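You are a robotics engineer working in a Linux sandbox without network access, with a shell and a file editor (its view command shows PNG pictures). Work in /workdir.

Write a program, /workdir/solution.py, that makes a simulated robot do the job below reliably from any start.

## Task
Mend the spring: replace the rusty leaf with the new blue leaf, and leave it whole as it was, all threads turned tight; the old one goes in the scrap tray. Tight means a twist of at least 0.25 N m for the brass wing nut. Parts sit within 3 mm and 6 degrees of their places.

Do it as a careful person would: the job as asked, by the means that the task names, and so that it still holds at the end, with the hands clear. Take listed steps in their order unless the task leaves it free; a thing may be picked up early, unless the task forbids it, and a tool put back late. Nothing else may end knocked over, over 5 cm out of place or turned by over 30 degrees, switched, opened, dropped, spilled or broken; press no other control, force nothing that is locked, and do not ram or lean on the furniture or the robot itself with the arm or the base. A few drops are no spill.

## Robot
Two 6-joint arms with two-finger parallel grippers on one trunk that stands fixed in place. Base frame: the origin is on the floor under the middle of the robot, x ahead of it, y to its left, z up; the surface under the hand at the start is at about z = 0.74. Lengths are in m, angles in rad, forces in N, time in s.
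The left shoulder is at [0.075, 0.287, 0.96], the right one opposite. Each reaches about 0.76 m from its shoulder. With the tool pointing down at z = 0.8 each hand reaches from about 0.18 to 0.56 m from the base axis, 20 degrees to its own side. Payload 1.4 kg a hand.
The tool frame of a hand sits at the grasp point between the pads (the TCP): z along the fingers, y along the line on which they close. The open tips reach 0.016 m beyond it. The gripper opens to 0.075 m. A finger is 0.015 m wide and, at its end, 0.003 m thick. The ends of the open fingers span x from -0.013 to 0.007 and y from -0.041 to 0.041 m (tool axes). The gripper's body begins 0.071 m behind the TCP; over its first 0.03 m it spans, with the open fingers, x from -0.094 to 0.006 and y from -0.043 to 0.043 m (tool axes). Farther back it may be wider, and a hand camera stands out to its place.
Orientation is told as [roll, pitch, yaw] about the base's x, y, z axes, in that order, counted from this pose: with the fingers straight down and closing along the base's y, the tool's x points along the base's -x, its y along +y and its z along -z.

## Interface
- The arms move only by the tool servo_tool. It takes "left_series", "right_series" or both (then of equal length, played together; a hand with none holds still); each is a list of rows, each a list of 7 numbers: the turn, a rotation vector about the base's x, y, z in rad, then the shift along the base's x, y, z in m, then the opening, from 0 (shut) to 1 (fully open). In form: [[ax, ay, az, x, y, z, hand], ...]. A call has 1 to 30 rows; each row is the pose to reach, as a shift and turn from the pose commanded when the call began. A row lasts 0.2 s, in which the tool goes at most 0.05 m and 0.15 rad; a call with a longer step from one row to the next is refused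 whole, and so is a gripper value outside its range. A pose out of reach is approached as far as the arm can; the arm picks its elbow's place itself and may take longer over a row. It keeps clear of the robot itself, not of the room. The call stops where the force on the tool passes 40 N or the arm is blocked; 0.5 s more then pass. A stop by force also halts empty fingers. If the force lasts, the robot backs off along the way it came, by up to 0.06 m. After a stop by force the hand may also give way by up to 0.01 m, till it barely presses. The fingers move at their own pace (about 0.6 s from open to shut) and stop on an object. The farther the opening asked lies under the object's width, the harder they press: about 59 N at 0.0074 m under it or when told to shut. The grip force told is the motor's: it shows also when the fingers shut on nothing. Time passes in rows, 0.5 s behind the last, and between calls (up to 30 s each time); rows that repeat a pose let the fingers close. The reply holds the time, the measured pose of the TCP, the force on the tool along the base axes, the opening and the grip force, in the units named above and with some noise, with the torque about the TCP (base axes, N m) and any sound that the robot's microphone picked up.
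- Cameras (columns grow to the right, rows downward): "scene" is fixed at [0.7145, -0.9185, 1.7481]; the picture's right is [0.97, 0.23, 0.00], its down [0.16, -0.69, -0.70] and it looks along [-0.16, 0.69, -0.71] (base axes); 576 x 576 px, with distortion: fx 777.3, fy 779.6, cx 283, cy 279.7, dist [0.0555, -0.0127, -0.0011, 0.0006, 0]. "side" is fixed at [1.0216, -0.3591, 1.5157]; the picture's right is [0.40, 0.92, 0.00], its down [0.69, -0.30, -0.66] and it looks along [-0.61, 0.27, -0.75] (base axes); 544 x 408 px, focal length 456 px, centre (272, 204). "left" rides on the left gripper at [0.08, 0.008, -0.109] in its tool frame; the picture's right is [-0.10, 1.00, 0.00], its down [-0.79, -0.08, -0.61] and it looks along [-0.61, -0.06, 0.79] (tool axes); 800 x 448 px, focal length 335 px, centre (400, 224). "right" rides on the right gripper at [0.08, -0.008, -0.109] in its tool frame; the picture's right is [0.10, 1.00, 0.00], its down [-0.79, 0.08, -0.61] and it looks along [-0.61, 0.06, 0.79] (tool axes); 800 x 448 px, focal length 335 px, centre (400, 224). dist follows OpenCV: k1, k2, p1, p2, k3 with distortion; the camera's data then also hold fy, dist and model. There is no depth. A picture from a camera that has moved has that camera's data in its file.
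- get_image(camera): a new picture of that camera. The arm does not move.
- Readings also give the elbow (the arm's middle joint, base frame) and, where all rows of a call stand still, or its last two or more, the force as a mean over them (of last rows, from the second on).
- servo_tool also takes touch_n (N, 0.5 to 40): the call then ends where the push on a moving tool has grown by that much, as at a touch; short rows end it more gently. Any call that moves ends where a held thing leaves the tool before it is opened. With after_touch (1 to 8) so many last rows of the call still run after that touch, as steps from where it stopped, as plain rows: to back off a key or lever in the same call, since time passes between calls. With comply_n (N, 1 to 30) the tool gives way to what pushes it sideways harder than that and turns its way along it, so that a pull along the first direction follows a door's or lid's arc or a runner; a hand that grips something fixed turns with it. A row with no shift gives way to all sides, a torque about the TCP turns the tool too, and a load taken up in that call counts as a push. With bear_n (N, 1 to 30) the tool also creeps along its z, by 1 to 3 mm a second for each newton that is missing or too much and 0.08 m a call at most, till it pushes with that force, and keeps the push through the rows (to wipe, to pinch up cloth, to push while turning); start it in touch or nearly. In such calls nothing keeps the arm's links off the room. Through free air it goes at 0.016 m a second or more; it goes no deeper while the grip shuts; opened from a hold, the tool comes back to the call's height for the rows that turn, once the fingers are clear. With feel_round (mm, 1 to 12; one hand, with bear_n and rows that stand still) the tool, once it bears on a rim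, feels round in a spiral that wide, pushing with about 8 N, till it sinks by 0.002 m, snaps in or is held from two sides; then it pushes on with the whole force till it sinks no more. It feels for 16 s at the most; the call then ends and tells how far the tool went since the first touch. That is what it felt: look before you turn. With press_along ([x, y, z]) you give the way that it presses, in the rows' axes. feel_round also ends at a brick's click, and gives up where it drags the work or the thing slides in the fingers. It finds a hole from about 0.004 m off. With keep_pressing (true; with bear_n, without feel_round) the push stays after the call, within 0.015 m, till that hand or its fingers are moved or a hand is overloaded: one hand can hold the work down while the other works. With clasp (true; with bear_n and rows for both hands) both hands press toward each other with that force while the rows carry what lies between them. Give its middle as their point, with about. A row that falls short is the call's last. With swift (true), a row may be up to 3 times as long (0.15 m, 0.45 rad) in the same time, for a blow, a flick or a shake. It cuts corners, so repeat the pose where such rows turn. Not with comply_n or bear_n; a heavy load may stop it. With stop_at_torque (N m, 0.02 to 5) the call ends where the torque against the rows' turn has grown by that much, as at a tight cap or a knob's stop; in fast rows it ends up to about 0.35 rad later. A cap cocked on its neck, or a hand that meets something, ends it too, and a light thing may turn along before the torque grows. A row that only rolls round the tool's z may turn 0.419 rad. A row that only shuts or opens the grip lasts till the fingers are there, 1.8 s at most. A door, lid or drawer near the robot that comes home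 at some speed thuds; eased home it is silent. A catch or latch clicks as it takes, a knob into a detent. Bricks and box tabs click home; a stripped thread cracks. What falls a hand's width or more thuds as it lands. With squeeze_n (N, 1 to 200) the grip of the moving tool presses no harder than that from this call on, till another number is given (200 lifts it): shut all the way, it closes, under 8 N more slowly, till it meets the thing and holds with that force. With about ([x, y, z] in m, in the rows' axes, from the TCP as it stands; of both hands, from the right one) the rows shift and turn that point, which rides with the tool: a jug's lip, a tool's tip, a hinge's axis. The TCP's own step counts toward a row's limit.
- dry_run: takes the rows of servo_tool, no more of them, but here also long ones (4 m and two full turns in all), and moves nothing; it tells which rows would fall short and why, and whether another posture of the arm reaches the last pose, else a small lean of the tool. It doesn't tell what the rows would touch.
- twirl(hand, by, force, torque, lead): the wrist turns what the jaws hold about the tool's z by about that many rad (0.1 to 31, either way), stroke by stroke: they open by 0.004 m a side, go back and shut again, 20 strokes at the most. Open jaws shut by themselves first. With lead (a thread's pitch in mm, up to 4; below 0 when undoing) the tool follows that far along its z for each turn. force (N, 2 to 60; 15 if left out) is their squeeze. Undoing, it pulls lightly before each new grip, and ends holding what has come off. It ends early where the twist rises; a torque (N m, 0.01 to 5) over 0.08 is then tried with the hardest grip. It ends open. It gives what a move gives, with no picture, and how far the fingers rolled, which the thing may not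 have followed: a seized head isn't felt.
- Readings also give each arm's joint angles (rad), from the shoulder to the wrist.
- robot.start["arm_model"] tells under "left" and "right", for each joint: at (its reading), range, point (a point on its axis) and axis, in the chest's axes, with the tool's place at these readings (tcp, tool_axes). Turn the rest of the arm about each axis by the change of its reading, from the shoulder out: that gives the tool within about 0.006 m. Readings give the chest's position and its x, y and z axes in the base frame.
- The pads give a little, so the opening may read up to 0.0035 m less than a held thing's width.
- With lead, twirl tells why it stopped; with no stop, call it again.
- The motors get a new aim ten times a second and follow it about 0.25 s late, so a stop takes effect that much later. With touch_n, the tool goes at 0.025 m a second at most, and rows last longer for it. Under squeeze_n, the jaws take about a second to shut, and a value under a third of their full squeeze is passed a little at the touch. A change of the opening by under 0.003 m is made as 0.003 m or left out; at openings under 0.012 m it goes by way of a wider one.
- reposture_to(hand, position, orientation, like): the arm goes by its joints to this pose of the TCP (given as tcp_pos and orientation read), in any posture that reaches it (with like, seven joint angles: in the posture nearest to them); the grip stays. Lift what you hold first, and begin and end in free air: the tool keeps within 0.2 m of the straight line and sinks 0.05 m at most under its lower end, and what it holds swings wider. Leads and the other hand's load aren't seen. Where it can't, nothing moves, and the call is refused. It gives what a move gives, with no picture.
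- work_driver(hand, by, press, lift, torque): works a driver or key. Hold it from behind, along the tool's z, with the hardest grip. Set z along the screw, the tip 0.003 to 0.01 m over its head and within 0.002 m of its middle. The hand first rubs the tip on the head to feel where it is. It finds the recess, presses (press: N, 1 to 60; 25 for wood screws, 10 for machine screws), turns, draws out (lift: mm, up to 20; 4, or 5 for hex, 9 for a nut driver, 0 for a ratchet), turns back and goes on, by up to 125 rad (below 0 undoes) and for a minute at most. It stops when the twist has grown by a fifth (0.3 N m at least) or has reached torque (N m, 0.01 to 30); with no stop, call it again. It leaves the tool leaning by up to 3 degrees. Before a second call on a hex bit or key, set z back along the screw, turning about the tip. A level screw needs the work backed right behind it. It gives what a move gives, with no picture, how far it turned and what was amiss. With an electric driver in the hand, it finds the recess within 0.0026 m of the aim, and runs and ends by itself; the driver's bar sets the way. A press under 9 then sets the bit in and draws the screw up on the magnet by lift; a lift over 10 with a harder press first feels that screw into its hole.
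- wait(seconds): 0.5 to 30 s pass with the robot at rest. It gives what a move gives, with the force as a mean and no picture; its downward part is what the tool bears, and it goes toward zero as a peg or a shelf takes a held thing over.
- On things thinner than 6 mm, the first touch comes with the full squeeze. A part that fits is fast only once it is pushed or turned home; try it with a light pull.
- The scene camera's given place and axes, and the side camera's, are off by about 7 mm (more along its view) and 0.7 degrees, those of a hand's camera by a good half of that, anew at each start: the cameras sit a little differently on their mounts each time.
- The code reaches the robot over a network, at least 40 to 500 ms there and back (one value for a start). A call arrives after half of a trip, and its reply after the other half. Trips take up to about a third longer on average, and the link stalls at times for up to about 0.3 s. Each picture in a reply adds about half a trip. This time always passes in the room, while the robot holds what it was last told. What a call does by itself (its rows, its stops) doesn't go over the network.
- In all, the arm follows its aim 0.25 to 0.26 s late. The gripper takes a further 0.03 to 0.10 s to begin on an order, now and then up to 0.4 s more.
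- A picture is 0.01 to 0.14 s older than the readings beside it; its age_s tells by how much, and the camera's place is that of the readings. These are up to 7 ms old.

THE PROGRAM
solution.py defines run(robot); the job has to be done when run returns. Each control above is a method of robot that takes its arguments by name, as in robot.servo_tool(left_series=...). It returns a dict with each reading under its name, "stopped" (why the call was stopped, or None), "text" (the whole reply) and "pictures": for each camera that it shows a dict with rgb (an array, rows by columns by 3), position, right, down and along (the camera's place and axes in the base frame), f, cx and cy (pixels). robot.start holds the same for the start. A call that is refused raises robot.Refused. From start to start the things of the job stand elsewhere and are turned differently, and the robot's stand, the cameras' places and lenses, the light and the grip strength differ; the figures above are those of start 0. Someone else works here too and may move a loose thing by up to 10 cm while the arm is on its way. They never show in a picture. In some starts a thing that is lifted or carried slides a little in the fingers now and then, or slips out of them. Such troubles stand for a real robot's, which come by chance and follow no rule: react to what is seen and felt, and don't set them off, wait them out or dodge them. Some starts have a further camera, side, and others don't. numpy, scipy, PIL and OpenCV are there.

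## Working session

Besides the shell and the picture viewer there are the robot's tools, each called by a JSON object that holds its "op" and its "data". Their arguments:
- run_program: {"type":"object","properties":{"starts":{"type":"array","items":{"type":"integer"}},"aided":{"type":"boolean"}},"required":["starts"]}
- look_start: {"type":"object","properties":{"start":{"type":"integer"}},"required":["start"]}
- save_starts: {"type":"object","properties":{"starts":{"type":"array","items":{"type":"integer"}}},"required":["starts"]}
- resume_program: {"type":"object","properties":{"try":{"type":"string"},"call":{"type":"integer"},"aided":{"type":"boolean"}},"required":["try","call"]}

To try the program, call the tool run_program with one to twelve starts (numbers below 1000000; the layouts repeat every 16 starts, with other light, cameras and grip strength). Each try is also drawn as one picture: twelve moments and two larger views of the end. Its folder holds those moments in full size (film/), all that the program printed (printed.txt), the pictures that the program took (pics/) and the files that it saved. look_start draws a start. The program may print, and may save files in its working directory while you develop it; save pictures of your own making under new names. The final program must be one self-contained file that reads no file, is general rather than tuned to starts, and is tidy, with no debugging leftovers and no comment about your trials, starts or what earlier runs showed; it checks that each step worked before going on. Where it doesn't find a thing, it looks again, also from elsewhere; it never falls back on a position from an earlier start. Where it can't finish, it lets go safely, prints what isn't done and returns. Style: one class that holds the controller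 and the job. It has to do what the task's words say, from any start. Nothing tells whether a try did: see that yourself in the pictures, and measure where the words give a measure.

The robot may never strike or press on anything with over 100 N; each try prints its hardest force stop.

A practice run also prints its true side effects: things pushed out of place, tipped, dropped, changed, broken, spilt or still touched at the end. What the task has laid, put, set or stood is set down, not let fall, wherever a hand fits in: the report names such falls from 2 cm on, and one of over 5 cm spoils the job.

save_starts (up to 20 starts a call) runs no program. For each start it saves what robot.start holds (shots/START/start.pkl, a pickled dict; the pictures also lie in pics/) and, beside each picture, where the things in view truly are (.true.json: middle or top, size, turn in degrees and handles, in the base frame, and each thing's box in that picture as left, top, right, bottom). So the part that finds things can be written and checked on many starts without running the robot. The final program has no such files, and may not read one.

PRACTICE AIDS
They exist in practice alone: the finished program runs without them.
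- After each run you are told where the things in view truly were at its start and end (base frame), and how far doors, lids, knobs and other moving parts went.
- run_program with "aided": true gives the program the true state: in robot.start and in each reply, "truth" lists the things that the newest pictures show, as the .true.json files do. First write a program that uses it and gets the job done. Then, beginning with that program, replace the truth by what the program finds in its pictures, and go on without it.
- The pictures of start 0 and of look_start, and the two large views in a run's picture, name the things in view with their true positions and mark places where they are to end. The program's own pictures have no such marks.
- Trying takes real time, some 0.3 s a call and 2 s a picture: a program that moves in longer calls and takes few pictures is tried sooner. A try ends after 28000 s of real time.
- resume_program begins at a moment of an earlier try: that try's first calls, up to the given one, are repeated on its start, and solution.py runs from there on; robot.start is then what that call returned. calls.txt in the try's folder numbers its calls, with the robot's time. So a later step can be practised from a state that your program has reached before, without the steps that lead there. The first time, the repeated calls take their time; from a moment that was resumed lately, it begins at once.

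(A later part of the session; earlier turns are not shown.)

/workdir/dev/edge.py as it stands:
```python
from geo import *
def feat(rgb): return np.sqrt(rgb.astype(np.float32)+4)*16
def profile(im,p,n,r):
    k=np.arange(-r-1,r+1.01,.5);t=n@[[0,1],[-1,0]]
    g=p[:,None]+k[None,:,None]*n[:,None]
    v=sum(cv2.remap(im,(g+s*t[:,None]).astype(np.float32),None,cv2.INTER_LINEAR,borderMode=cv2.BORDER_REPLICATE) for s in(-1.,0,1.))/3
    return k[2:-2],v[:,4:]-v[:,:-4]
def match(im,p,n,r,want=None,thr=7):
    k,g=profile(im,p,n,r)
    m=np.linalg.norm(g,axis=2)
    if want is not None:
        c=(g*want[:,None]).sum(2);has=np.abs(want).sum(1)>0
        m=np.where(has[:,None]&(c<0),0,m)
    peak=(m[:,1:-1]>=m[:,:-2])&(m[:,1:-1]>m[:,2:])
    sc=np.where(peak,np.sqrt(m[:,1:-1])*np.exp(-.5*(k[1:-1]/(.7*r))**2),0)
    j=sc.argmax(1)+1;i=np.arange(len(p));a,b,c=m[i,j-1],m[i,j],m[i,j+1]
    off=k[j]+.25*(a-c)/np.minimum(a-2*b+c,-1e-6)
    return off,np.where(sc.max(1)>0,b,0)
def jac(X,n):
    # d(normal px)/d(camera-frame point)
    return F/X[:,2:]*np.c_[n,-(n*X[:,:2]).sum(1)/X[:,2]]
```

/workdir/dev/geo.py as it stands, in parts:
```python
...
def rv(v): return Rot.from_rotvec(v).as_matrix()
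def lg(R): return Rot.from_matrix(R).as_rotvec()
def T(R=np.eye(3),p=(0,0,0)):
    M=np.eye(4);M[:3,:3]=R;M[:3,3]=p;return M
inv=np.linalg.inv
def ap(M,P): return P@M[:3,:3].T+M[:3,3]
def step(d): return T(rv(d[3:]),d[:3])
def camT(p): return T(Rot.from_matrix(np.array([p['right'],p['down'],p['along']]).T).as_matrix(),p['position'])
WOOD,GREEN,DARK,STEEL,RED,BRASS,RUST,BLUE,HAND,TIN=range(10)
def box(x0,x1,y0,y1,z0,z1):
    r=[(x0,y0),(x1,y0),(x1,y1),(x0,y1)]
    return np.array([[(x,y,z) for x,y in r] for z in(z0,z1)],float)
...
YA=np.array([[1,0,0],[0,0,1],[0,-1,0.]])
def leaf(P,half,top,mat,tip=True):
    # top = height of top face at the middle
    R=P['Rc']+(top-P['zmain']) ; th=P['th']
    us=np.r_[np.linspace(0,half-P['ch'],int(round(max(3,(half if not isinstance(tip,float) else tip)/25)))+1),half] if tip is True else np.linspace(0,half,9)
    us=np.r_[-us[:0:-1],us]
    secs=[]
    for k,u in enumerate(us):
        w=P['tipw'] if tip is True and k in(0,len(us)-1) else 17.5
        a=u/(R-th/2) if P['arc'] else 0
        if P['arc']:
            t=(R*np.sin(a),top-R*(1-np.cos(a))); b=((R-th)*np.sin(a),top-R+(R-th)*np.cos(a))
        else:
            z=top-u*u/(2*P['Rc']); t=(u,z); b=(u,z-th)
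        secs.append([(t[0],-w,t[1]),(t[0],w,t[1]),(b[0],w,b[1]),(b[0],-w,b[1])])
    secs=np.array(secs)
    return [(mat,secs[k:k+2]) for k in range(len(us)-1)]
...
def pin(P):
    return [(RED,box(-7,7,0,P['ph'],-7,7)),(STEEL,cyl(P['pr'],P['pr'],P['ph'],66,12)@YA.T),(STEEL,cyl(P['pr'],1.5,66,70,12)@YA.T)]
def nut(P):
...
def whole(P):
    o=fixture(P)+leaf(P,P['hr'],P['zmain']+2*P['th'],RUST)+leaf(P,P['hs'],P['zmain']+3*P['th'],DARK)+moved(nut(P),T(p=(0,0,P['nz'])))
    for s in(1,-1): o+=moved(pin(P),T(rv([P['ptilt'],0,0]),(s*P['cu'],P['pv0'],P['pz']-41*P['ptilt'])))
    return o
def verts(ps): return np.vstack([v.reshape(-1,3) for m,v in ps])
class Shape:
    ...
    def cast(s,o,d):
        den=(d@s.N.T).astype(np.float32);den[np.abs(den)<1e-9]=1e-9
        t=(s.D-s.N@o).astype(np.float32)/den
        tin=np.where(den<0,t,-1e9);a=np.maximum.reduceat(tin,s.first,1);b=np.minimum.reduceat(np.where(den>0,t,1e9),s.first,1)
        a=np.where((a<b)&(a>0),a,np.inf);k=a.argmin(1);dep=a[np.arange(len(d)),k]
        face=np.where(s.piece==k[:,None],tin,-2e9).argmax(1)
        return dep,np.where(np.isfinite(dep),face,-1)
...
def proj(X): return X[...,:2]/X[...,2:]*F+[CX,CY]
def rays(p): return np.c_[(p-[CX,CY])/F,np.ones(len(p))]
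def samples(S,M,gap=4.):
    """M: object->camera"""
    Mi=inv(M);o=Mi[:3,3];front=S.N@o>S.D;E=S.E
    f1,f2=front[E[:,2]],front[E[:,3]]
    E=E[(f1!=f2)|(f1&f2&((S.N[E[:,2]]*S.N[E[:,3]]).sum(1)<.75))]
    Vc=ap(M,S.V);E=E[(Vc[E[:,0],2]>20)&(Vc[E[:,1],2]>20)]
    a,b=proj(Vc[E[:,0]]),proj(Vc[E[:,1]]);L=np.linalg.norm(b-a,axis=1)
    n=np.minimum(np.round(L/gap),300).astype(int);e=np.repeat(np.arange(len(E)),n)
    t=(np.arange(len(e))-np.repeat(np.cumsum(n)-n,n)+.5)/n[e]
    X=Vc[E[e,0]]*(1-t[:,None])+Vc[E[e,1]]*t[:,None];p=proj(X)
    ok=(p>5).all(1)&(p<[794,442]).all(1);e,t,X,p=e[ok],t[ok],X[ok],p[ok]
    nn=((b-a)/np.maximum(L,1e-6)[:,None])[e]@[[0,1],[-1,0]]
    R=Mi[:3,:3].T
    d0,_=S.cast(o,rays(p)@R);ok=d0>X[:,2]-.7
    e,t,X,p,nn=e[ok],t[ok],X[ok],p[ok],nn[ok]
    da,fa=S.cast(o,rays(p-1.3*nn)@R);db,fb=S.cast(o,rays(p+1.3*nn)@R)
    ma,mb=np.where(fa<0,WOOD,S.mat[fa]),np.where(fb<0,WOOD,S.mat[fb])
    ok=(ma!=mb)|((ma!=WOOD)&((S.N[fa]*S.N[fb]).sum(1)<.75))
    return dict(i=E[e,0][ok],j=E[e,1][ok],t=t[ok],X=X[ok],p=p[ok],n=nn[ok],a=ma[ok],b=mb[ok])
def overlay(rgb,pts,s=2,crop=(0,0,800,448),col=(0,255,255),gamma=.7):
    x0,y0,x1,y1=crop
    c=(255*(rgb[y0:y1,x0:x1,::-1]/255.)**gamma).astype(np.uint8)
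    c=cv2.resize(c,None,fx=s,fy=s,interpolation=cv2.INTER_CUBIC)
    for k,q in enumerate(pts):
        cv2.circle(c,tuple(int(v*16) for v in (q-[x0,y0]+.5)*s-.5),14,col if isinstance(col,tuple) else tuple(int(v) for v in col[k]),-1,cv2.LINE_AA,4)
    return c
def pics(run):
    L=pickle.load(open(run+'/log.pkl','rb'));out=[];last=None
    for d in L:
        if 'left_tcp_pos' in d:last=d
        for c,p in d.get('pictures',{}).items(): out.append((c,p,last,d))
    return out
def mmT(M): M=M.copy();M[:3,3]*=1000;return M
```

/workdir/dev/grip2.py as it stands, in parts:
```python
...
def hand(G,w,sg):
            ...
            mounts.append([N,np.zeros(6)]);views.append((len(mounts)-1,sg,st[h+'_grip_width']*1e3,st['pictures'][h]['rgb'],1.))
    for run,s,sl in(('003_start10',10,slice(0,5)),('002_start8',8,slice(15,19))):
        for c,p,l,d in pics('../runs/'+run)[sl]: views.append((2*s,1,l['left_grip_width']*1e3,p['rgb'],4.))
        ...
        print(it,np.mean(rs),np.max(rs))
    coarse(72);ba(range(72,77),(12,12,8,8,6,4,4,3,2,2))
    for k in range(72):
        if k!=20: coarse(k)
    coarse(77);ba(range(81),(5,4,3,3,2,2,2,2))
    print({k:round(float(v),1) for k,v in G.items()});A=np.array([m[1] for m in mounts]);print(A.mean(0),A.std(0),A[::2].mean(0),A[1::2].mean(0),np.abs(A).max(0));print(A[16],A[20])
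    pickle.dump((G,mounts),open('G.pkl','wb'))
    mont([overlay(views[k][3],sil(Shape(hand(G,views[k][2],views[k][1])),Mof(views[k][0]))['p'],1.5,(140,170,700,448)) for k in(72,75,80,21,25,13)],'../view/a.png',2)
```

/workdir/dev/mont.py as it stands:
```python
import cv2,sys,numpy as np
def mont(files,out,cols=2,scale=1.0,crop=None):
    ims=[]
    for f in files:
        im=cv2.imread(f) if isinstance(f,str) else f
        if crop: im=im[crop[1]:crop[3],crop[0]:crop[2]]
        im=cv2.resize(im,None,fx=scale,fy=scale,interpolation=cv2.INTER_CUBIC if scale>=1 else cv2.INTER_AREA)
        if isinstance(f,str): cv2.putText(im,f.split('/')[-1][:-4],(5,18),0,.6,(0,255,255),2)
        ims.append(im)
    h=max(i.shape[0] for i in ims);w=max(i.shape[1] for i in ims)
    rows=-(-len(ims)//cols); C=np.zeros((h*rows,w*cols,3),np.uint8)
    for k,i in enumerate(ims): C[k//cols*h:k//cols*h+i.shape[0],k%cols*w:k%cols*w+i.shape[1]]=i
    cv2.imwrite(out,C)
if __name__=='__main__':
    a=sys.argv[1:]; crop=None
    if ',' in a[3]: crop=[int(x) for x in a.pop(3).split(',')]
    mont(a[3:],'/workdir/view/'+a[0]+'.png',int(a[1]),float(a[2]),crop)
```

View /workdir/view/a.png

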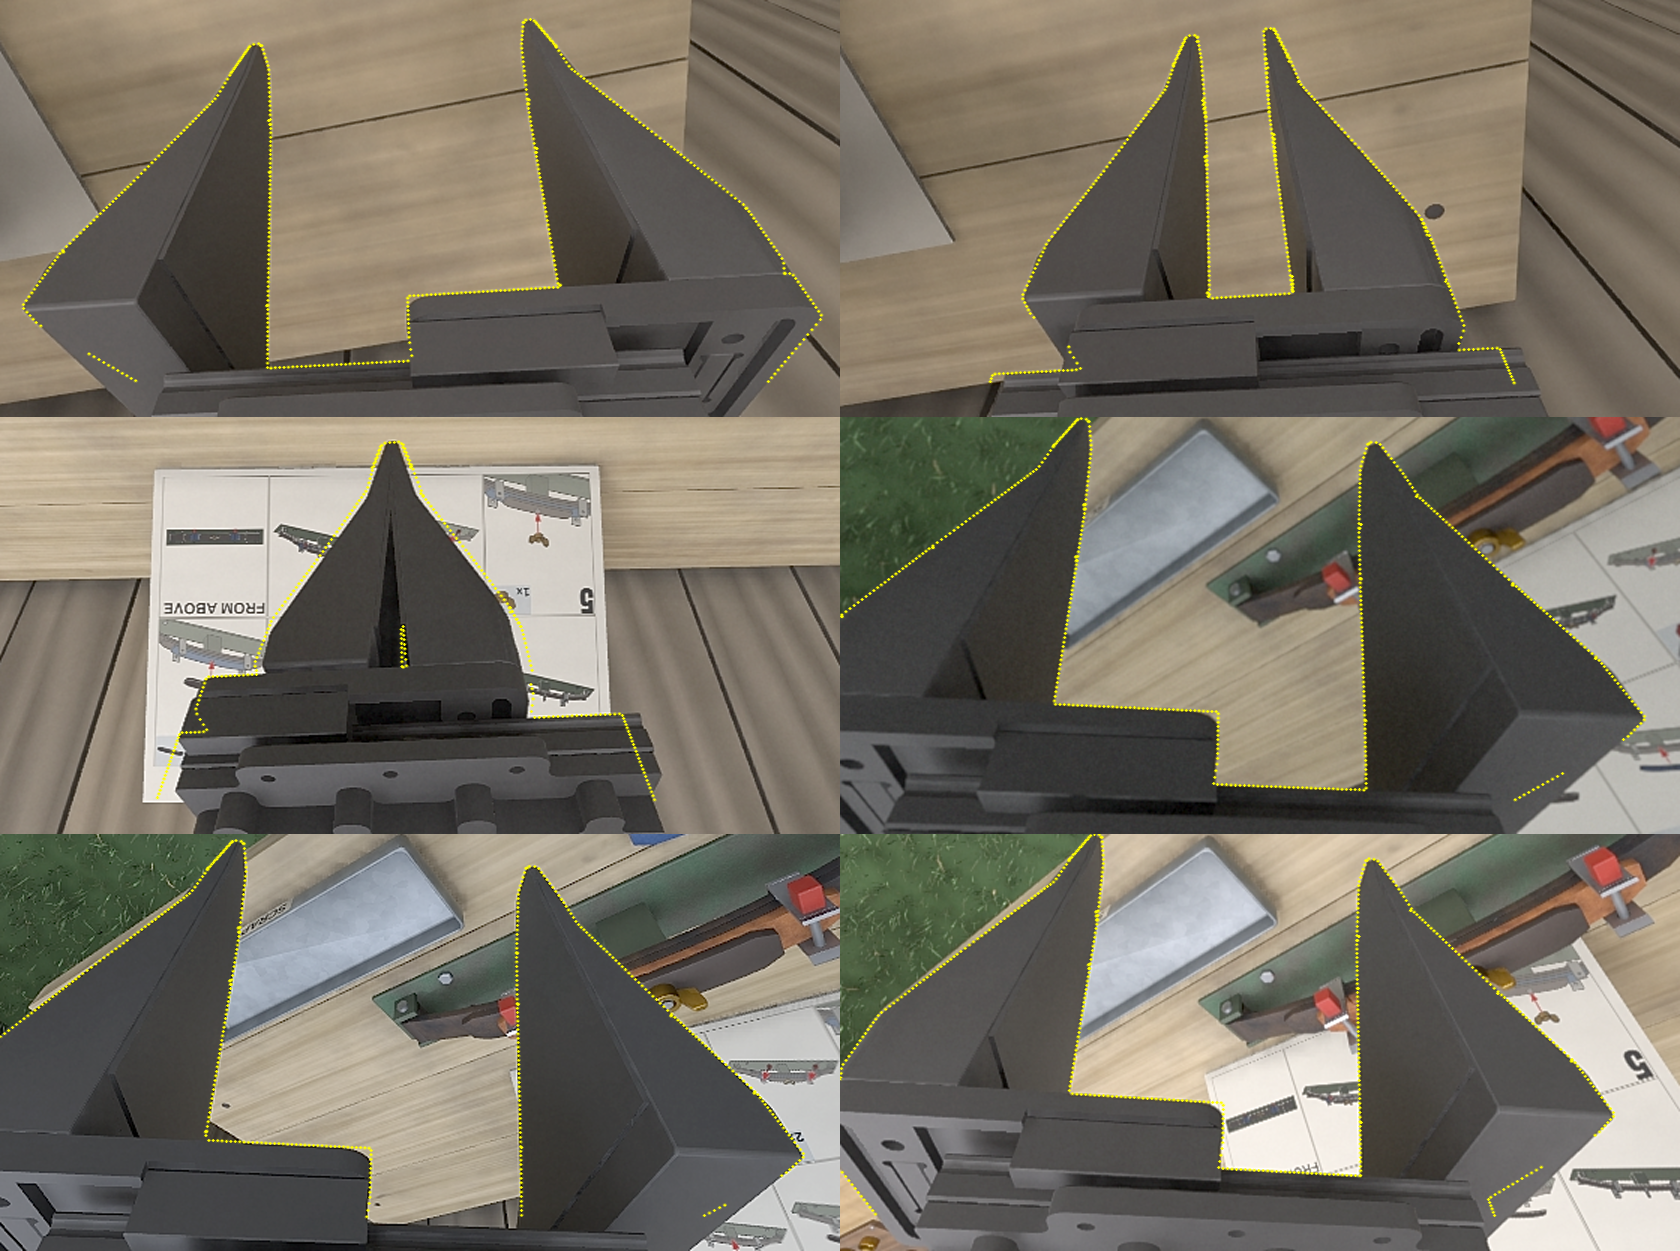

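```bash
cd /workdir/dev; sed -i "s/slice(0,5)/slice(0,4)/; s/slice(15,19)/slice(15,18)/; s/range(72,77)/range(72,76)/; s/coarse(77);ba(range(81),(5,4,3,3,2,2,2,2))/coarse(76);ba(range(79),(6,5,5,4,4,3,3,3,2,2,2,2))/; s/(72,75,80,21,25,13)/(72,75,78,21,25,13)/" grip2.py; python3 grip2.py | tail -4
cat > ba.py <<'EOF'
from edge import *
from grip2 import hand
from mont import mont
import json
np.set_printoptions(precision=2,suppress=True,linewidth=170)
G,mounts=pickle.load(open('G.pkl','rb'))
def Mtool(m): return step(mounts[m][1]*[1,1,1,.01,.01,.01])@inv(mounts[m][0])
def colour(rgb):
    f=np.log(cv2.GaussianBlur(rgb.astype(np.float32),(0,0),.8)+8)
    c=np.dstack([f[...,0]-f[...,1],f[...,2]-f[...,1],f.mean(2)]);s=c[::4,::4].reshape(-1,3)
    m=(s[:,0]>.02)&(s[:,0]<.26)&(s[:,1]<-.13)&(s[:,1]>-.36)&(s[:,2]>4.5)
    return c-(np.median(s[m],0) if m.sum()>300 else np.array([.12,-.24,4.85])).astype(np.float32)
def label(S,M,px):
    Mi=inv(M);d,f=S.cast(Mi[:3,3],rays(px)@Mi[:3,:3].T);return d,np.where(f<0,WOOD,S.mat[f])
def handmask(m,sg,w):
    k=np.zeros((448,800),np.uint8)
    for _,v in hand(G,w,sg)+[(0,box(-80,2,-w/2-26,w/2+26,-90,-64))]: 
        X=ap(Mtool(m),v.reshape(-1,3));cv2.fillConvexPoly(k,cv2.convexHull(proj(X[X[:,2]>5]).round().astype(np.int32)),1)
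    return cv2.dilate(k,np.ones((7,7)))>0
def classes(c,CM):
    L=[]
    for m in range(8):
        l=0
        for w,mu,C in CM[m]:
            A=np.linalg.cholesky(inv(C)).astype(np.float32);z=(c-mu.astype(np.float32))@A;l=l+w*np.prod(np.diag(A))*(1+(z*z).sum(2)/6)**-4.5
        L.append(l)
    L=np.array(L);return (L/(L.sum(0)+.05)).astype(np.float32)
rng=np.random.default_rng(0)
def coarse(S,M,L,mask,sig):
    s=samples(S,M,5);px=np.vstack([s['p']+k*s['n'] for k in(-7,-3,3,7)]);z0=np.tile(s['X'][:,2],4)
    d,m=label(S,M,px);X=rays(px)*np.where(np.isfinite(d),d,z0)[:,None]
    idx=np.concatenate([rng.permutation(np.flatnonzero(m==k))[:60] for k in np.unique(m)]);X,m=X[idx].astype(np.float32),m[idx]
    mu=np.zeros(6);C=np.diag(sig**2)
    for b,n in((9,4000),(6,1500),(4,1500),(3,1000),(2,1000),(1.5,1000),(1,1000)):
        D=rng.multivariate_normal(mu,C,n);R=rv(D[:,3:]).astype(np.float32);q=proj(X@R.transpose(0,2,1)+D[:,None,:3]).astype(np.float32);sc=-.5*((D/sig)**2).sum(1)*.002
        for k in np.unique(m):
            B=cv2.GaussianBlur(np.where(mask,.3,L[k]).astype(np.float32),(0,0),b);sc=sc+cv2.remap(B,q[:,m==k].copy(),None,1,borderValue=.3).sum(1)/len(m)
        top=D[np.argsort(-sc)[:40]];mu=top[:15].mean(0);C=np.cov(top.T)*1.3+np.diag(sig**2)*1e-4
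    return step(mu)@M,sc.max()
def usable(s,mask):
    q=s['p'].round().astype(int);ok=~mask[q[:,1],q[:,0]];return {k:v[ok] for k,v in s.items()}
def refine(S,M,f,mask,rads=(4,3,2,2)):
    for r in rads:
        s=usable(samples(S,M),mask);off,mag=match(f,s['p'],s['n'],r);j=jac(s['X'],s['n']);J=np.c_[j,np.cross(s['X'],j)];d=np.zeros(6)
        for _ in range(4):
            W=np.clip(mag/25,0,1)**2/(1+((off-J@d)/(.25*r))**2);d=np.linalg.solve(J.T@(J*W[:,None])+np.diag([.01]*3+[100]*3),J.T@(W*off))
        M=step(d)@M
    return M,((np.abs(off-J@d)<.8)&(mag>10)).mean()
def truthT(i):
    for c in('scene','left','side'):
        for t in json.load(open(f'../shots/{i}/pics/000_{c}.true.json'))['things']:
            if t['name']=='rusty leaf': return T(rv([0,0,-np.pi/4]),(t['centre'][0]*1e3,t['centre'][1]*1e3,740))
def gm(*a): return [(1/len(a),np.array(m),np.diag(np.array(s)**2)) for m,s in a]
if __name__=='__main__':
    P=pickle.load(open('P1.pkl','rb'));P['hm']=222;S=Shape(whole(P))
    CM={WOOD:gm(((0,0,0),(.03,.04,.2))),GREEN:gm(((-.28,.1,-.65),(.1,.06,.3))),DARK:gm(((-.03,.22,-.75),(.07,.06,.3))),STEEL:gm(((-.12,.27,-.05),(.04,.05,.35))),RED:gm(((.9,.15,-.5),(.25,.1,.3))),BRASS:gm(((.25,-.7,-.7),(.1,.25,.4))),RUST:gm(((.45,-.2,-.55),(.12,.12,.3))),BLUE:gm(((-.5,.7,-.5),(.15,.15,.3)))}
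    views=[]
    for c,p,l,d in pics('../runs/002_start8')[:16]: views.append((8,16,1,l['left_grip_width']*1e3,p))
    for i in range(16):
        st=pickle.load(open(f'../shots/{i}/start.pkl','rb'))
        for h,sg in(('left',1),('right',-1)): views.append((i,2*i+(sg<0),sg,75,st['pictures'][h]))
    out=[]
    for i,m,sg,w,p in views:
        M0=inv(mmT(camT(p)))@truthT(i);mask=handmask(m,sg,w)
        if len(usable(samples(S,M0),mask)['p'])<150: continue
        M,sc=coarse(S,M0,classes(colour(p['rgb']),CM),mask,np.array([8,8,8,.05,.05,.05]));M1=M
        M,q=refine(S,M,feat(p['rgb']),mask);D=M@inv(M0);E=M@inv(M1)
        print(i,sg,round(sc,2),round(q,2),D[:3,3],np.degrees(lg(D[:3,:3])),'ref',E[:3,3],np.degrees(lg(E[:3,:3])));out.append((i,m,sg,w,p,M,q))
    pickle.dump(out,open('views.pkl','wb'))
EOF
time python3 ba.py
```

```text
11 0.22969565900702832 0.505508606787771
{'xf': 6.5, 'zt': 15.6, 'z1': 2.0, 'z2': -6.5, 'z3': -35.0, 'z4': -50.6, 'z5': -61.7, 'xb0': -1.7, 'xb1': -12.9, 'xb2': -21.5, 'xb3': -46.5, 'xb4': -64.1, 'xb5': -74.9, 'yi0': 0.0, 'yi1': -0.4, 'yi2': 0.2, 'yi3': 1.8, 'yi4': 3.4, 'yi5': 4.2, 'a0': 3.5, 'a1': 6.1, 'a2': 6.7, 'a3': 18.1, 'a4': 25.0, 'a5': 26.6, 'b0': 3.2, 'b1': 5.8, 'b2': 8.6, 'b3': 20.4, 'b4': 26.7, 'b5': 26.9, 'xa': 0.4, 'xc': -0.8, 'zp': -63.2, 'zq': -70.1, 'yp': -35.3, 'yq': 24.7, 'zr': -70.2, 'xr': -1.8, 'yr': 38.1, 'xp': 5.2}
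[ 0.51  0.25  1.4  -0.03  0.05 -0.01] [2.12 2.01 4.51 0.35 0.37 0.41] [ 0.74  0.19  1.85 -0.01 -0.02  0.  ] [ 0.28  0.32  0.95 -0.04  0.13 -0.02] [ 5.63  4.59 11.17  0.77  1.    1.19]
[ 0.55 -0.13 11.17 -0.74  0.43  0.66] [ 1.1   3.71 -0.87 -0.3  -0.22 -0.55]
8 1 0.78 0.9 [ 2.23  3.8  15.05] [ 0.08 -0.54  4.94] ref [ 0.36 -1.84  2.14] [-0.16 -0.01 -0.18]
8 1 0.78 0.84 [ 0.89  3.47 14.74] [ 0.03 -0.4   5.  ] ref [ 1.07 -1.46 -0.48] [-0.2  -0.26 -0.09]
8 1 0.68 0.8 [ 2.04 -2.48 12.74] [-1.18 -0.63  4.5 ] ref [ 0.84 -1.31  0.25] [-0.3  -0.1  -0.05]
8 1 0.8 0.67 [ 3.87 -7.3  10.64] [-2.33 -1.38  3.86] ref [-0.84 -1.46 -1.06] [-0.47  0.22  0.11]
8 1 0.8 0.55 [ 3.08 -1.53  7.68] [-1.93 -1.94  2.96] ref [ 1.29 -1.56 -1.35] [-0.6  -0.33 -0.06]
8 1 0.8 0.64 [ 3.69 -4.07  8.59] [-3.11 -1.59  3.2 ] ref [ 1.29 -1.25  0.78] [-0.37 -0.31  0.1 ]
8 1 0.81 0.65 [ 5.03 -6.19 10.57] [-2.29 -0.9   4.34] ref [ 0.72 -2.32 -1.02] [-0.78 -0.09  0.01]
8 1 0.54 0.7 [ 2.04 -2.64 11.54] [-1.05 -0.62  4.96] ref [-0.62 -2.38 -1.35] [-0.54  0.23 -0.04]
8 1 0.6 0.74 [ 2.53  1.7  13.3 ] [-0.29 -0.4   5.1 ] ref [ 1.43 -2.   -1.65] [-0.6  -0.33 -0.14]
8 1 0.66 0.66 [ 4.45  4.3  12.37] [ 0.84 -0.51  4.68] ref [ 0.19  2.26 -2.45] [ 0.53 -0.01 -0.33]
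8 1 0.73 0.71 [ 1.37  4.04 17.75] [ 0.54 -0.5   5.26] ref [0.35 1.64 3.14] [ 0.66 -0.08  0.15]
8 1 0.69 0.62 [-0.22  2.63 17.48] [-0.44 -0.6   4.75] ref [-1.63 -2.82  0.64] [-0.73  0.33  0.44]
8 1 0.67 0.7 [-2.73  3.19 16.52] [-0.31 -0.07  5.68] ref [-3.54  0.11  5.65] [0.44 1.01 1.15]
8 1 0.78 0.66 [ 3.23 -8.58  8.21] [-2.88 -1.86  3.26] ref [-0.42 -3.27 -1.41] [-1.03 -0.01  0.12]
8 1 0.78 0.63 [ 2.68 -5.88  8.57] [-2.94 -1.62  3.21] ref [ 0.51 -5.93 -3.46] [-1.53 -0.17  0.05]
8 1 0.81 0.65 [ 2.73 -5.48  8.87] [-2.81 -1.63  3.2 ] ref [-0.45 -6.02 -3.8 ] [-1.62  0.07  0.11]
0 1 0.62 0.78 [ -8.58 -13.4   -2.04] [-4.69 -4.2  -0.46] ref [ -1.67 -12.25  -2.96] [-1.77  0.3  -0.02]
0 -1 0.68 0.73 [-7.45  4.65  2.79] [2.86 0.24 0.28] ref [-5.35 -3.88  3.45] [-0.49  0.78  0.22]
1 1 0.66 0.73 [8.94 4.79 0.25] [ 3.8  -1.49  1.56] ref [ 5.86 -3.08  1.61] [-0.4  -0.91 -0.32]
1 -1 0.68 0.69 [-6.35  0.6  -1.93] [0.54 1.05 0.66] ref [-4.76 -4.37  0.07] [-0.65  0.47  0.01]
2 1 0.66 0.79 [-4.78 -5.09  4.36] [-1.89  0.59 -0.43] ref [-2.82 -2.45  2.02] [-0.34  0.46  0.21]
2 -1 0.67 0.79 [ 6.81 -5.46 -3.66] [-0.21  0.06  5.04] ref [ 3.08 -5.74  1.42] [-0.73 -0.17  0.14]
3 1 0.71 0.71 [1.87 5.76 4.77] [2.59 1.31 0.77] ref [-1.13  4.62 -2.39] [ 0.57  0.14 -0.15]
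3 -1 0.59 0.46 [  2.02   7.8  -21.51] [ 0.93 -1.94  5.55] ref [-12.56  -4.34 -28.86] [ 0.47 -0.98 -0.09]
4 1 0.63 0.73 [ 2.66  0.74 15.67] [ 1.51  0.68 -2.28] ref [ 1.95 -2.74  2.97] [-0.31 -0.3  -0.29]
4 -1 0.67 0.72 [-8.47  4.37  5.89] [ 1.83 -0.92 -1.24] ref [-1.43 -0.93  3.06] [-0.01  0.36  0.23]
5 1 0.61 0.8 [ 7.62 -3.43  4.06] [-0.82 -2.28  2.3 ] ref [ 4.9  -5.32 -0.69] [-0.89 -0.79 -0.16]
5 -1 0.66 0.71 [ 2.97 -8.71  6.55] [-2.93  0.82 -2.82] ref [-0.93 -2.99  1.1 ] [-0.31  0.16  0.34]
6 1 0.58 0.76 [-5.54 -4.38  6.43] [-2.23 -0.14 -0.76] ref [-3.22 -5.62  0.23] [-0.83  0.56  0.04]
6 -1 0.63 0.73 [ 0.95 -7.5  -2.41] [-1.93  1.72  1.98] ref [-8.48 -5.61  4.77] [-0.71  1.25  0.19]
7 1 0.71 0.69 [-1.2  -2.32 -3.73] [-0.25  2.9   0.28] ref [-1.65 -4.74  3.78] [-0.44 -0.05 -0.21]
7 -1 0.68 0.7 [  6.27 -11.94  -3.05] [-3.24  1.85  0.05] ref [-0.33 -7.36 -0.16] [-0.89  0.02  0.37]
8 1 0.71 0.78 [ 3.04 -1.06 13.05] [-0.66 -0.4   4.89] ref [ 0.91 -2.95  1.48] [-0.39 -0.12  0.02]
8 -1 0.69 0.74 [-8.77  5.18  1.81] [ 1.88 -0.39 -1.11] ref [-4.58 -1.93  4.73] [-0.26  0.87  0.01]
9 1 0.71 0.54 [-0.7   0.31  0.65] [-0.32  0.1   0.63] ref [2.35 0.11 3.11] [ 0.08 -0.36 -0.11]
9 -1 0.65 0.71 [-6.24 -0.75  5.71] [ 0.62  0.15 -0.38] ref [-3.64 -1.63  0.29] [-0.35  0.41 -0.06]
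10 1 0.72 0.73 [-1.75  9.67  3.94] [ 1.45 -2.96 -2.74] ref [5.41 0.23 1.59] [ 0.49 -0.52 -0.3 ]
10 -1 0.69 0.66 [-1.77 -8.21 -7.41] [-2.84  1.77 -2.49] ref [ -5.33 -10.69   0.87] [-1.14  0.63  0.96]
11 1 0.67 0.72 [4.65 1.7  3.09] [ 0.27 -1.91  0.35] ref [ 5.19 -1.09  1.1 ] [-0.15 -0.77 -0.13]
11 -1 0.47 0.31 [ -8.11  18.46 -11.84] [ 1.93  0.19 -1.32] ref [-22.81  12.39 -16.91] [3.85 0.9  1.08]
12 1 0.67 0.72 [7.97 1.92 4.63] [ 0.89 -1.63  1.34] ref [ 6.23 -0.71 -3.08] [-0.21 -1.   -0.14]
12 -1 0.65 0.75 [  5.08  -0.98 -13.42] [-0.37  0.24  5.42] ref [ 1.11 -1.32 -2.5 ] [-0.35 -0.31 -0.29]
13 1 0.73 0.74 [ 6.01 -6.6   7.6 ] [0.42 0.29 3.29] ref [2.54 2.6  1.31] [ 0.55 -0.24 -0.13]
13 -1 0.68 0.71 [ 5.61 -2.77  5.39] [-0.98 -0.34  3.47] ref [-4.1  -3.77  3.21] [-0.5   0.6   0.33]
14 1 0.7 0.66 [-3.86 -1.43  3.68] [ 0.03  0.91 -1.63] ref [ 0.15 -3.3   1.88] [-0.14 -0.15 -0.33]
14 -1 0.71 0.71 [-4.89  2.81  6.45] [ 2.53 -1.24  0.99] ref [-3.84 -1.47  2.4 ] [-0.22  0.66 -0.03]
15 1 0.74 0.75 [-2.67 -6.23 -6.83] [-1.11  1.64  0.17] ref [-2.08 -2.2   2.15] [-0.22  0.08 -0.06]
15 -1 0.62 0.59 [-0.96 -3.1  11.61] [0.39 0.1  1.78] ref [-1.43 -2.38  2.53] [-0.46  0.32 -0.02]
real	0m24.649s
user	0m41.043s
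sys	0m0.802s
```

```bash
cd /workdir/dev; cat > ba2.py <<'EOF'
from ba import *
P=pickle.load(open('P1.pkl','rb'));P['hm']=222
views=[list(v) for v in pickle.load(open('views.pkl','rb')) if v[6]>.5]
fs=[feat(v[4]['rgb']) for v in views];ms=[handmask(v[1],v[2],v[3]) for v in views]
keys=[k for k in P if k not in('zmain','arc','th','hr','nz','ptilt','cu')];Pi=dict(P)
for it,r in enumerate((4,4,3,3,2,2,1.5,1.5,1.5)):
    n=len(keys)+6*len(views);H=np.zeros((n,n));b=np.zeros(n);rs=[];S=Shape(whole(P))
    eps={k:(10 if k=='Rc' else .01) for k in keys};dV=np.array([(verts(whole({**P,k:P[k]+eps[k]}))-S.V)/eps[k] for k in keys])
    for m,v in enumerate(views):
        M=v[5];s=usable(samples(S,M,3),ms[m]);off,mag=match(fs[m],s['p'],s['n'],r);j=jac(s['X'],s['n'])
        dX=(dV[:,s['i']]*(1-s['t'][:,None])+dV[:,s['j']]*s['t'][:,None])@M[:3,:3].T
        J=np.c_[(dX*j).sum(2).T,j,np.cross(s['X'],j)];W=np.clip(mag/25,0,1)**2/(1+(off/(.3*r))**2)
        idx=np.r_[np.arange(len(keys)),len(keys)+6*m+np.arange(6)];H[np.ix_(idx,idx)]+=J.T@(J*W[:,None]);b[idx]+=J.T@(W*off);rs.append(np.median(np.abs(off[mag>20])))
    pr=1/np.r_[[100 if k=='Rc' else 1.5 for k in keys],np.tile([5,5,5,.05,.05,.05],len(views))]**2
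    x=np.r_[[P[k]-Pi[k] for k in keys],np.zeros(6*len(views))]
    d=np.linalg.solve(H+np.diag(pr),b-pr*x)
    for k,v in zip(keys,d):P[k]+=1.3*v
    for m,v in enumerate(views): v[5]=step(d[len(keys)+6*m:][:6])@v[5]
    print(it,np.mean(rs),np.max(rs))
print({k:round(float(v),2) for k,v in P.items()});pickle.dump(P,open('P2.pkl','wb'));pickle.dump(views,open('views2.pkl','wb'))
S=Shape(whole(P))
def ov(k,crop,s): return overlay(views[k][4]['rgb'],samples(S,views[k][5],3)['p'],s,crop)
mont([ov(3,(400,30,800,230),4),ov(5,(140,0,540,210),4)],'../view/a.png',1)
mont([ov(8,(350,110,510,230),5),ov(12,(350,100,510,220),5),ov(10,(330,70,490,220),5),ov(0,(330,40,490,190),5)],'../view/b.png',2)
EOF
time python3 ba2.py
```

```text
0 0.484054323518016 0.8698300123214722
1 0.45697646444592543 0.7231563106179237
2 0.42367393673023046 0.6790295243263245
3 0.3964812234448998 0.6303089335560799
4 0.3334379173896235 0.5072589246556163
5 0.3030563768647287 0.48087032698094845
6 0.27574617002645263 0.42255738750100136
7 0.269353617063683 0.41371215879917145
8 0.26402724307516345 0.4055205062031746
{'L': 257.67, 'W': 40.76, 'h': 0.17, 'bu': 170.67, 'bv': 29.19, 'br': 7.17, 'bh': 7.9, 'pu': 21.8, 'pv': 14.24, 'eu': 223.15, 'ez': 19.56, 'bw': 12.78, 'bv0': 20.29, 'bv1': 25.9, 'bz': 30.33, 'er': 6.16, 'ev': 26.43, 'cu': 108.0, 'cw': 11.0, 'cv': 18.61, 'ct': 2.68, 'cz0': 47.68, 'cz1': 90.86, 'cz2': 95.89, 'cf': 2.55, 'Rc': 722.07, 'th': 8.0, 'zmain': 68.0, 'ch': 14.94, 'tipw': 11.24, 'hm': 222.91, 'hl': 165.59, 'hr': 130.0, 'hs': 85.01, 'arc': 0.0, 'bolt_r': 4.1, 'bolt_z': 104.18, 'pz': 82.23, 'pv0': -41.24, 'ph': 19.02, 'pr': 2.67, 'ptilt': 0.03, 'nr': 10.61, 'nh': 11.16, 'nz': 92.0, 'wt': 2.38, 'w0': 10.76, 'w1': 16.0, 'w2': 23.7, 'w2z': 8.31, 'w3z': 22.29, 'w3': 21.19, 'w4': 14.81, 'wz': 23.34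, 'w0z': 2.77, 'w5': 8.69, 'w5z': 11.49}
real	0m22.733s
user	0m44.097s
sys	0m0.850s
```

View /workdir/view/a.png

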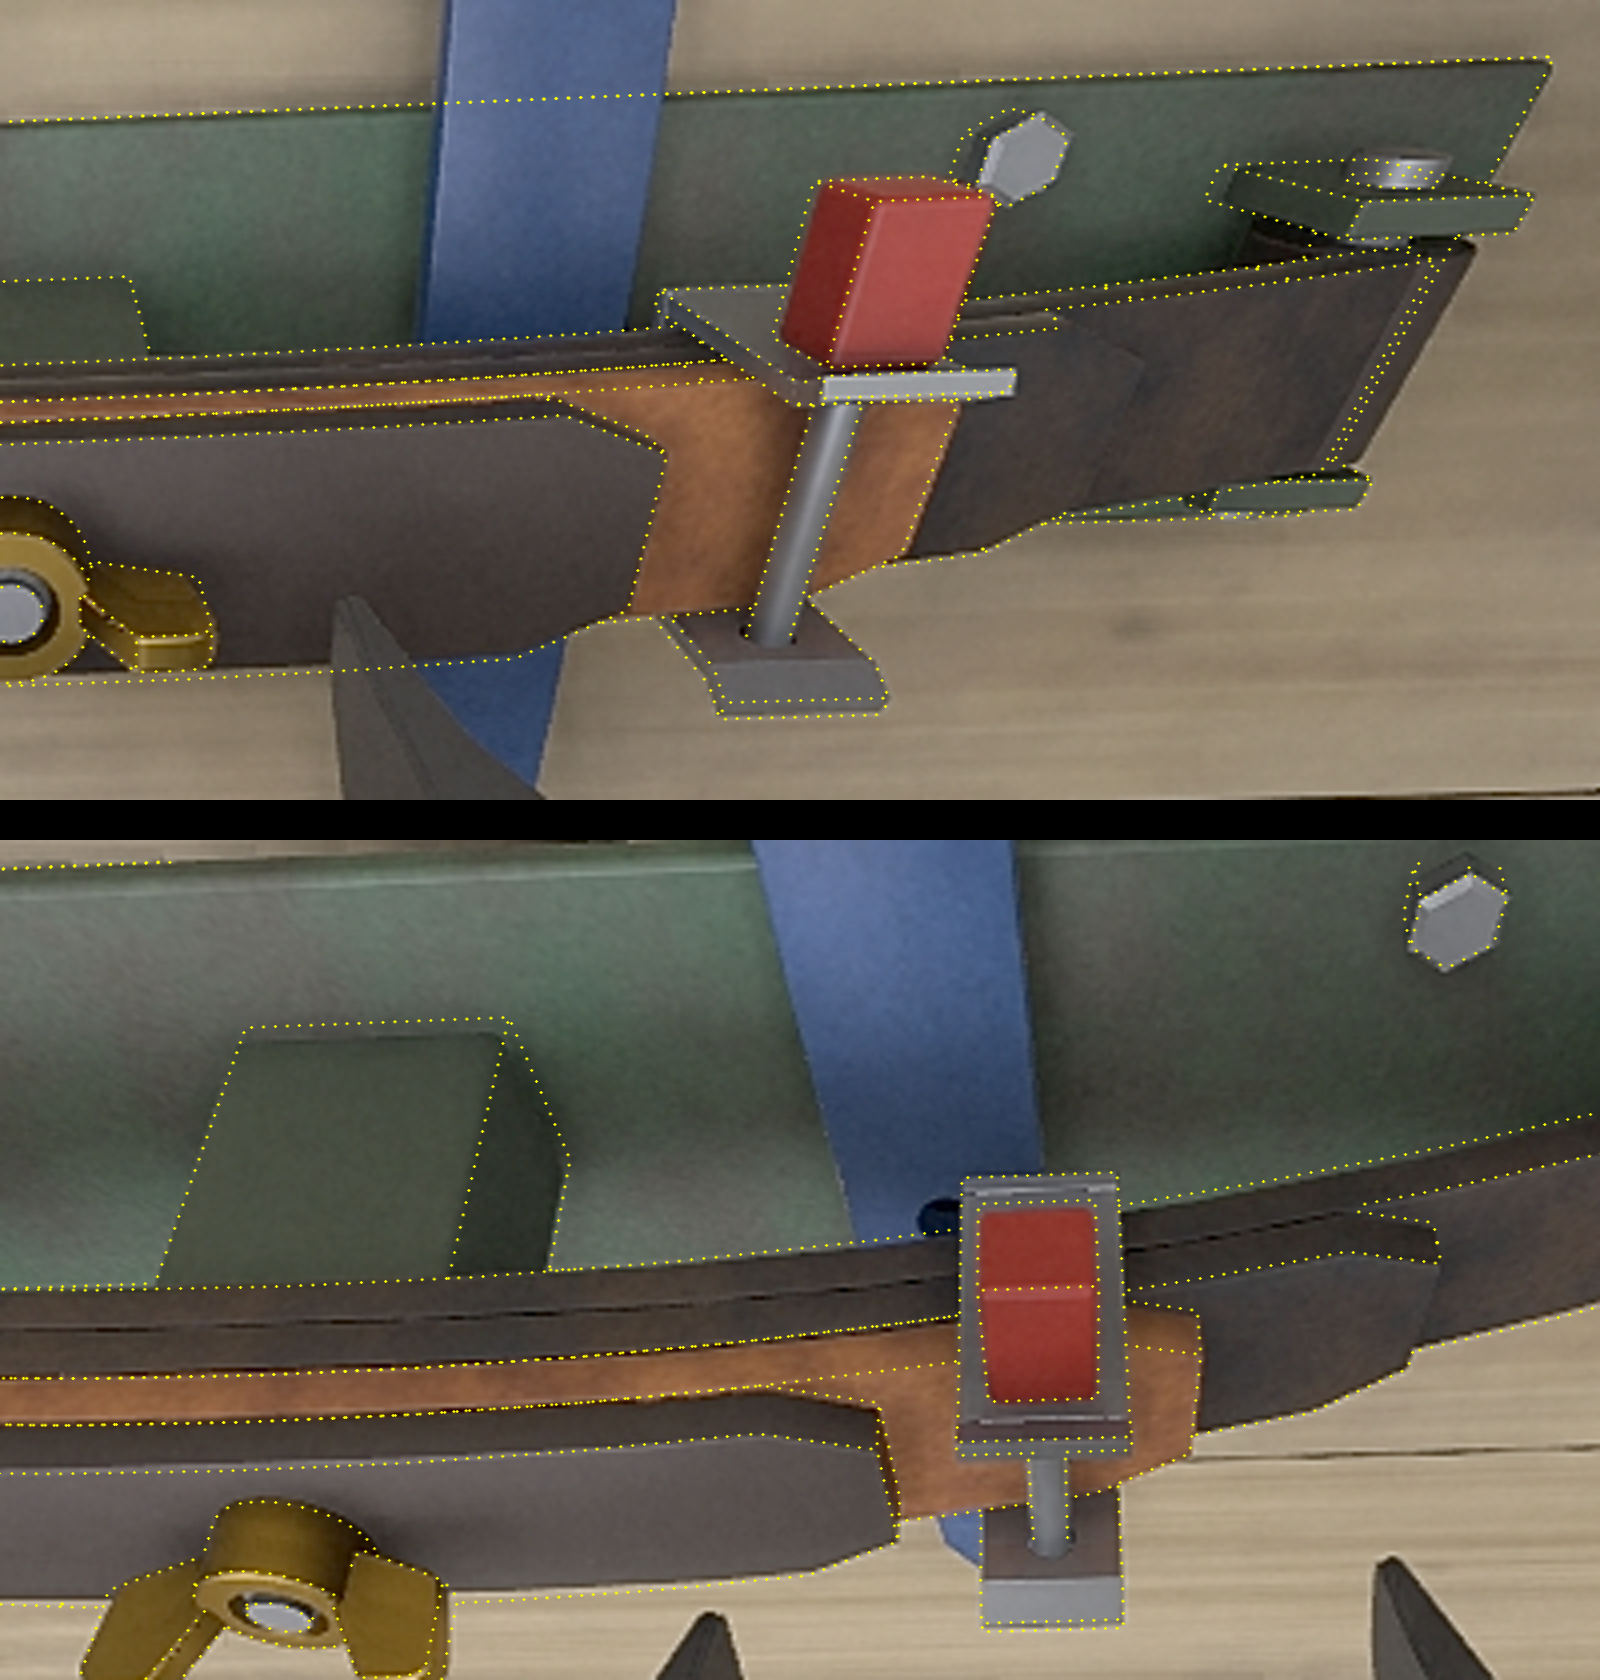

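```bash
cd /workdir/dev; python3 - <<'EOF'
s=open('geo.py').read()
a=s.index("def leaf(");b=s.index("P0=dict")
s=s[:a]+'''def leaf(P,half,top,mat,tip=True):
    n={85:2,130:4,165:5,223:7}[min((85,130,165,223),key=lambda h:abs(h-half))]
    us=np.r_[np.linspace(P['fa'],half-P['ch'],n+1),half];us=np.r_[-us[::-1],us]
    secs=[]
    for k,u in enumerate(us):
        w=P['tipw'] if tip and k in(0,len(us)-1) else P['lw']
        e=abs(u)-P['fa'];z=top-e*e/(2*P['Rc'])-P['c3']*(e/200)**3;sh=np.sign(u)*P['sk']*4*e/P['Rc']
        secs.append([(u+sh,-w,z),(u+sh,w,z),(u-sh,w,z-P['th']),(u-sh,-w,z-P['th'])])
    secs=np.array(secs)
    return [(mat,secs[k:k+2]) for k in range(len(us)-1)]
'''+s[b:]
s=s.replace("""    ok=(ma!=mb)|((ma!=WOOD)&((S.N[fa]*S.N[fb]).sum(1)<.75))
""","""    ok=(ma!=mb)|((ma!=WOOD)&((S.N[fa]*S.N[fb]).sum(1)<.75))
    c=np.flatnonzero(ok&(ma==mb))
    for sg in(-3.5,3.5):
        _,f=S.cast(o,rays(p[c]+sg*nn[c])@R);ok[c]&=(f>=0)&(S.mat[f]==ma[c])
""")
s=s.replace("return [(RED,box(-7,7,0,P['ph'],-7,7)),","return [(RED,box(-P['hw'],P['hw'],0,P['ph'],-P['hw'],P['hw'])),")
open('geo.py','w').write(s)
s=open('ba2.py').read()
s=s.replace("P=pickle.load(open('P1.pkl','rb'));P['hm']=222","P=pickle.load(open('P2.pkl','rb'));P.update(h=4,bh=4,fa=25,Rc=620,c3=0,sk=0,lw=17.5,hw=7,pz=84,cz1=92.3,cz2=97.3,cz0=49,bz=31.5,nh=12,wz=24.5,w3z=22.8,bolt_z=105)").replace("'views.pkl'","'views2.pkl'").replace("'ptilt','cu')","'ptilt','h','w1')").replace("100 if k=='Rc' else 1.5","100 if k=='Rc' else 8 if k=='fa' else 1.5").replace("open('P2.pkl','wb')","open('P3.pkl','wb')").replace("open('views2.pkl','wb')","open('views3.pkl','wb')").replace("(4,4,3,3,2,2,1.5,1.5,1.5)","(4,4,3,3,3,2,2,2,1.5,1.5,1.5,1.5)")
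open('ba2.py','w').write(s)
EOF
time python3 ba2.py
```

```text
0 0.6515057331315525 1.21800796687603
1 0.3806115373584401 0.5902253985404968
2 0.3258437687207175 0.4733734019100666
3 0.3077365340179075 0.46107765287160873
4 0.3013540460606632 0.45222439616918564
5 0.29008296933834965 0.43558117002248764
6 0.2822805149075778 0.420490562915802
7 0.2794413100928068 0.4197908788919449
8 0.27182838385519775 0.39762169122695923
9 0.26673543437019637 0.3892773911356926
10 0.2617206593732471 0.3816135860979557
11 0.2609100694889608 0.3703543692827225
{'L': 256.22, 'W': 40.19, 'h': 4.0, 'bu': 170.8, 'bv': 29.28, 'br': 6.48, 'bh': 7.26, 'pu': 21.86, 'pv': 14.22, 'eu': 223.56, 'ez': 20.61, 'bw': 12.7, 'bv0': 20.15, 'bv1': 25.8, 'bz': 31.59, 'er': 5.65, 'ev': 26.01, 'cu': 108.48, 'cw': 10.99, 'cv': 18.34, 'ct': 2.81, 'cz0': 48.71, 'cz1': 88.85, 'cz2': 97.14, 'cf': 2.5, 'Rc': 537.37, 'th': 8.0, 'zmain': 68.0, 'ch': 14.18, 'tipw': 11.17, 'hm': 225.4, 'hl': 165.57, 'hr': 130.0, 'hs': 85.29, 'arc': 0.0, 'bolt_r': 4.12, 'bolt_z': 105.42, 'pz': 83.7, 'pv0': -41.24, 'ph': 19.39, 'pr': 2.68, 'ptilt': 0.03, 'nr': 10.39, 'nh': 12.45, 'nz': 92.0, 'wt': 2.33, 'w0': 11.33, 'w1': 16.0, 'w2': 23.86, 'w2z': 9.6, 'w3z': 23.53, 'w3': 21.37, 'w4': 14.96, 'wz': 24.82, 'w0z': 4.27, 'w5': 8.71, 'w5z': 12.8, 'fa': 23.59, 'c3': -2.63, 'sk': 0.27, 'lw': 17.09, 'hw': 6.57}
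real	0m31.188s
user	1m0.897s
sys	0m0.846s
```

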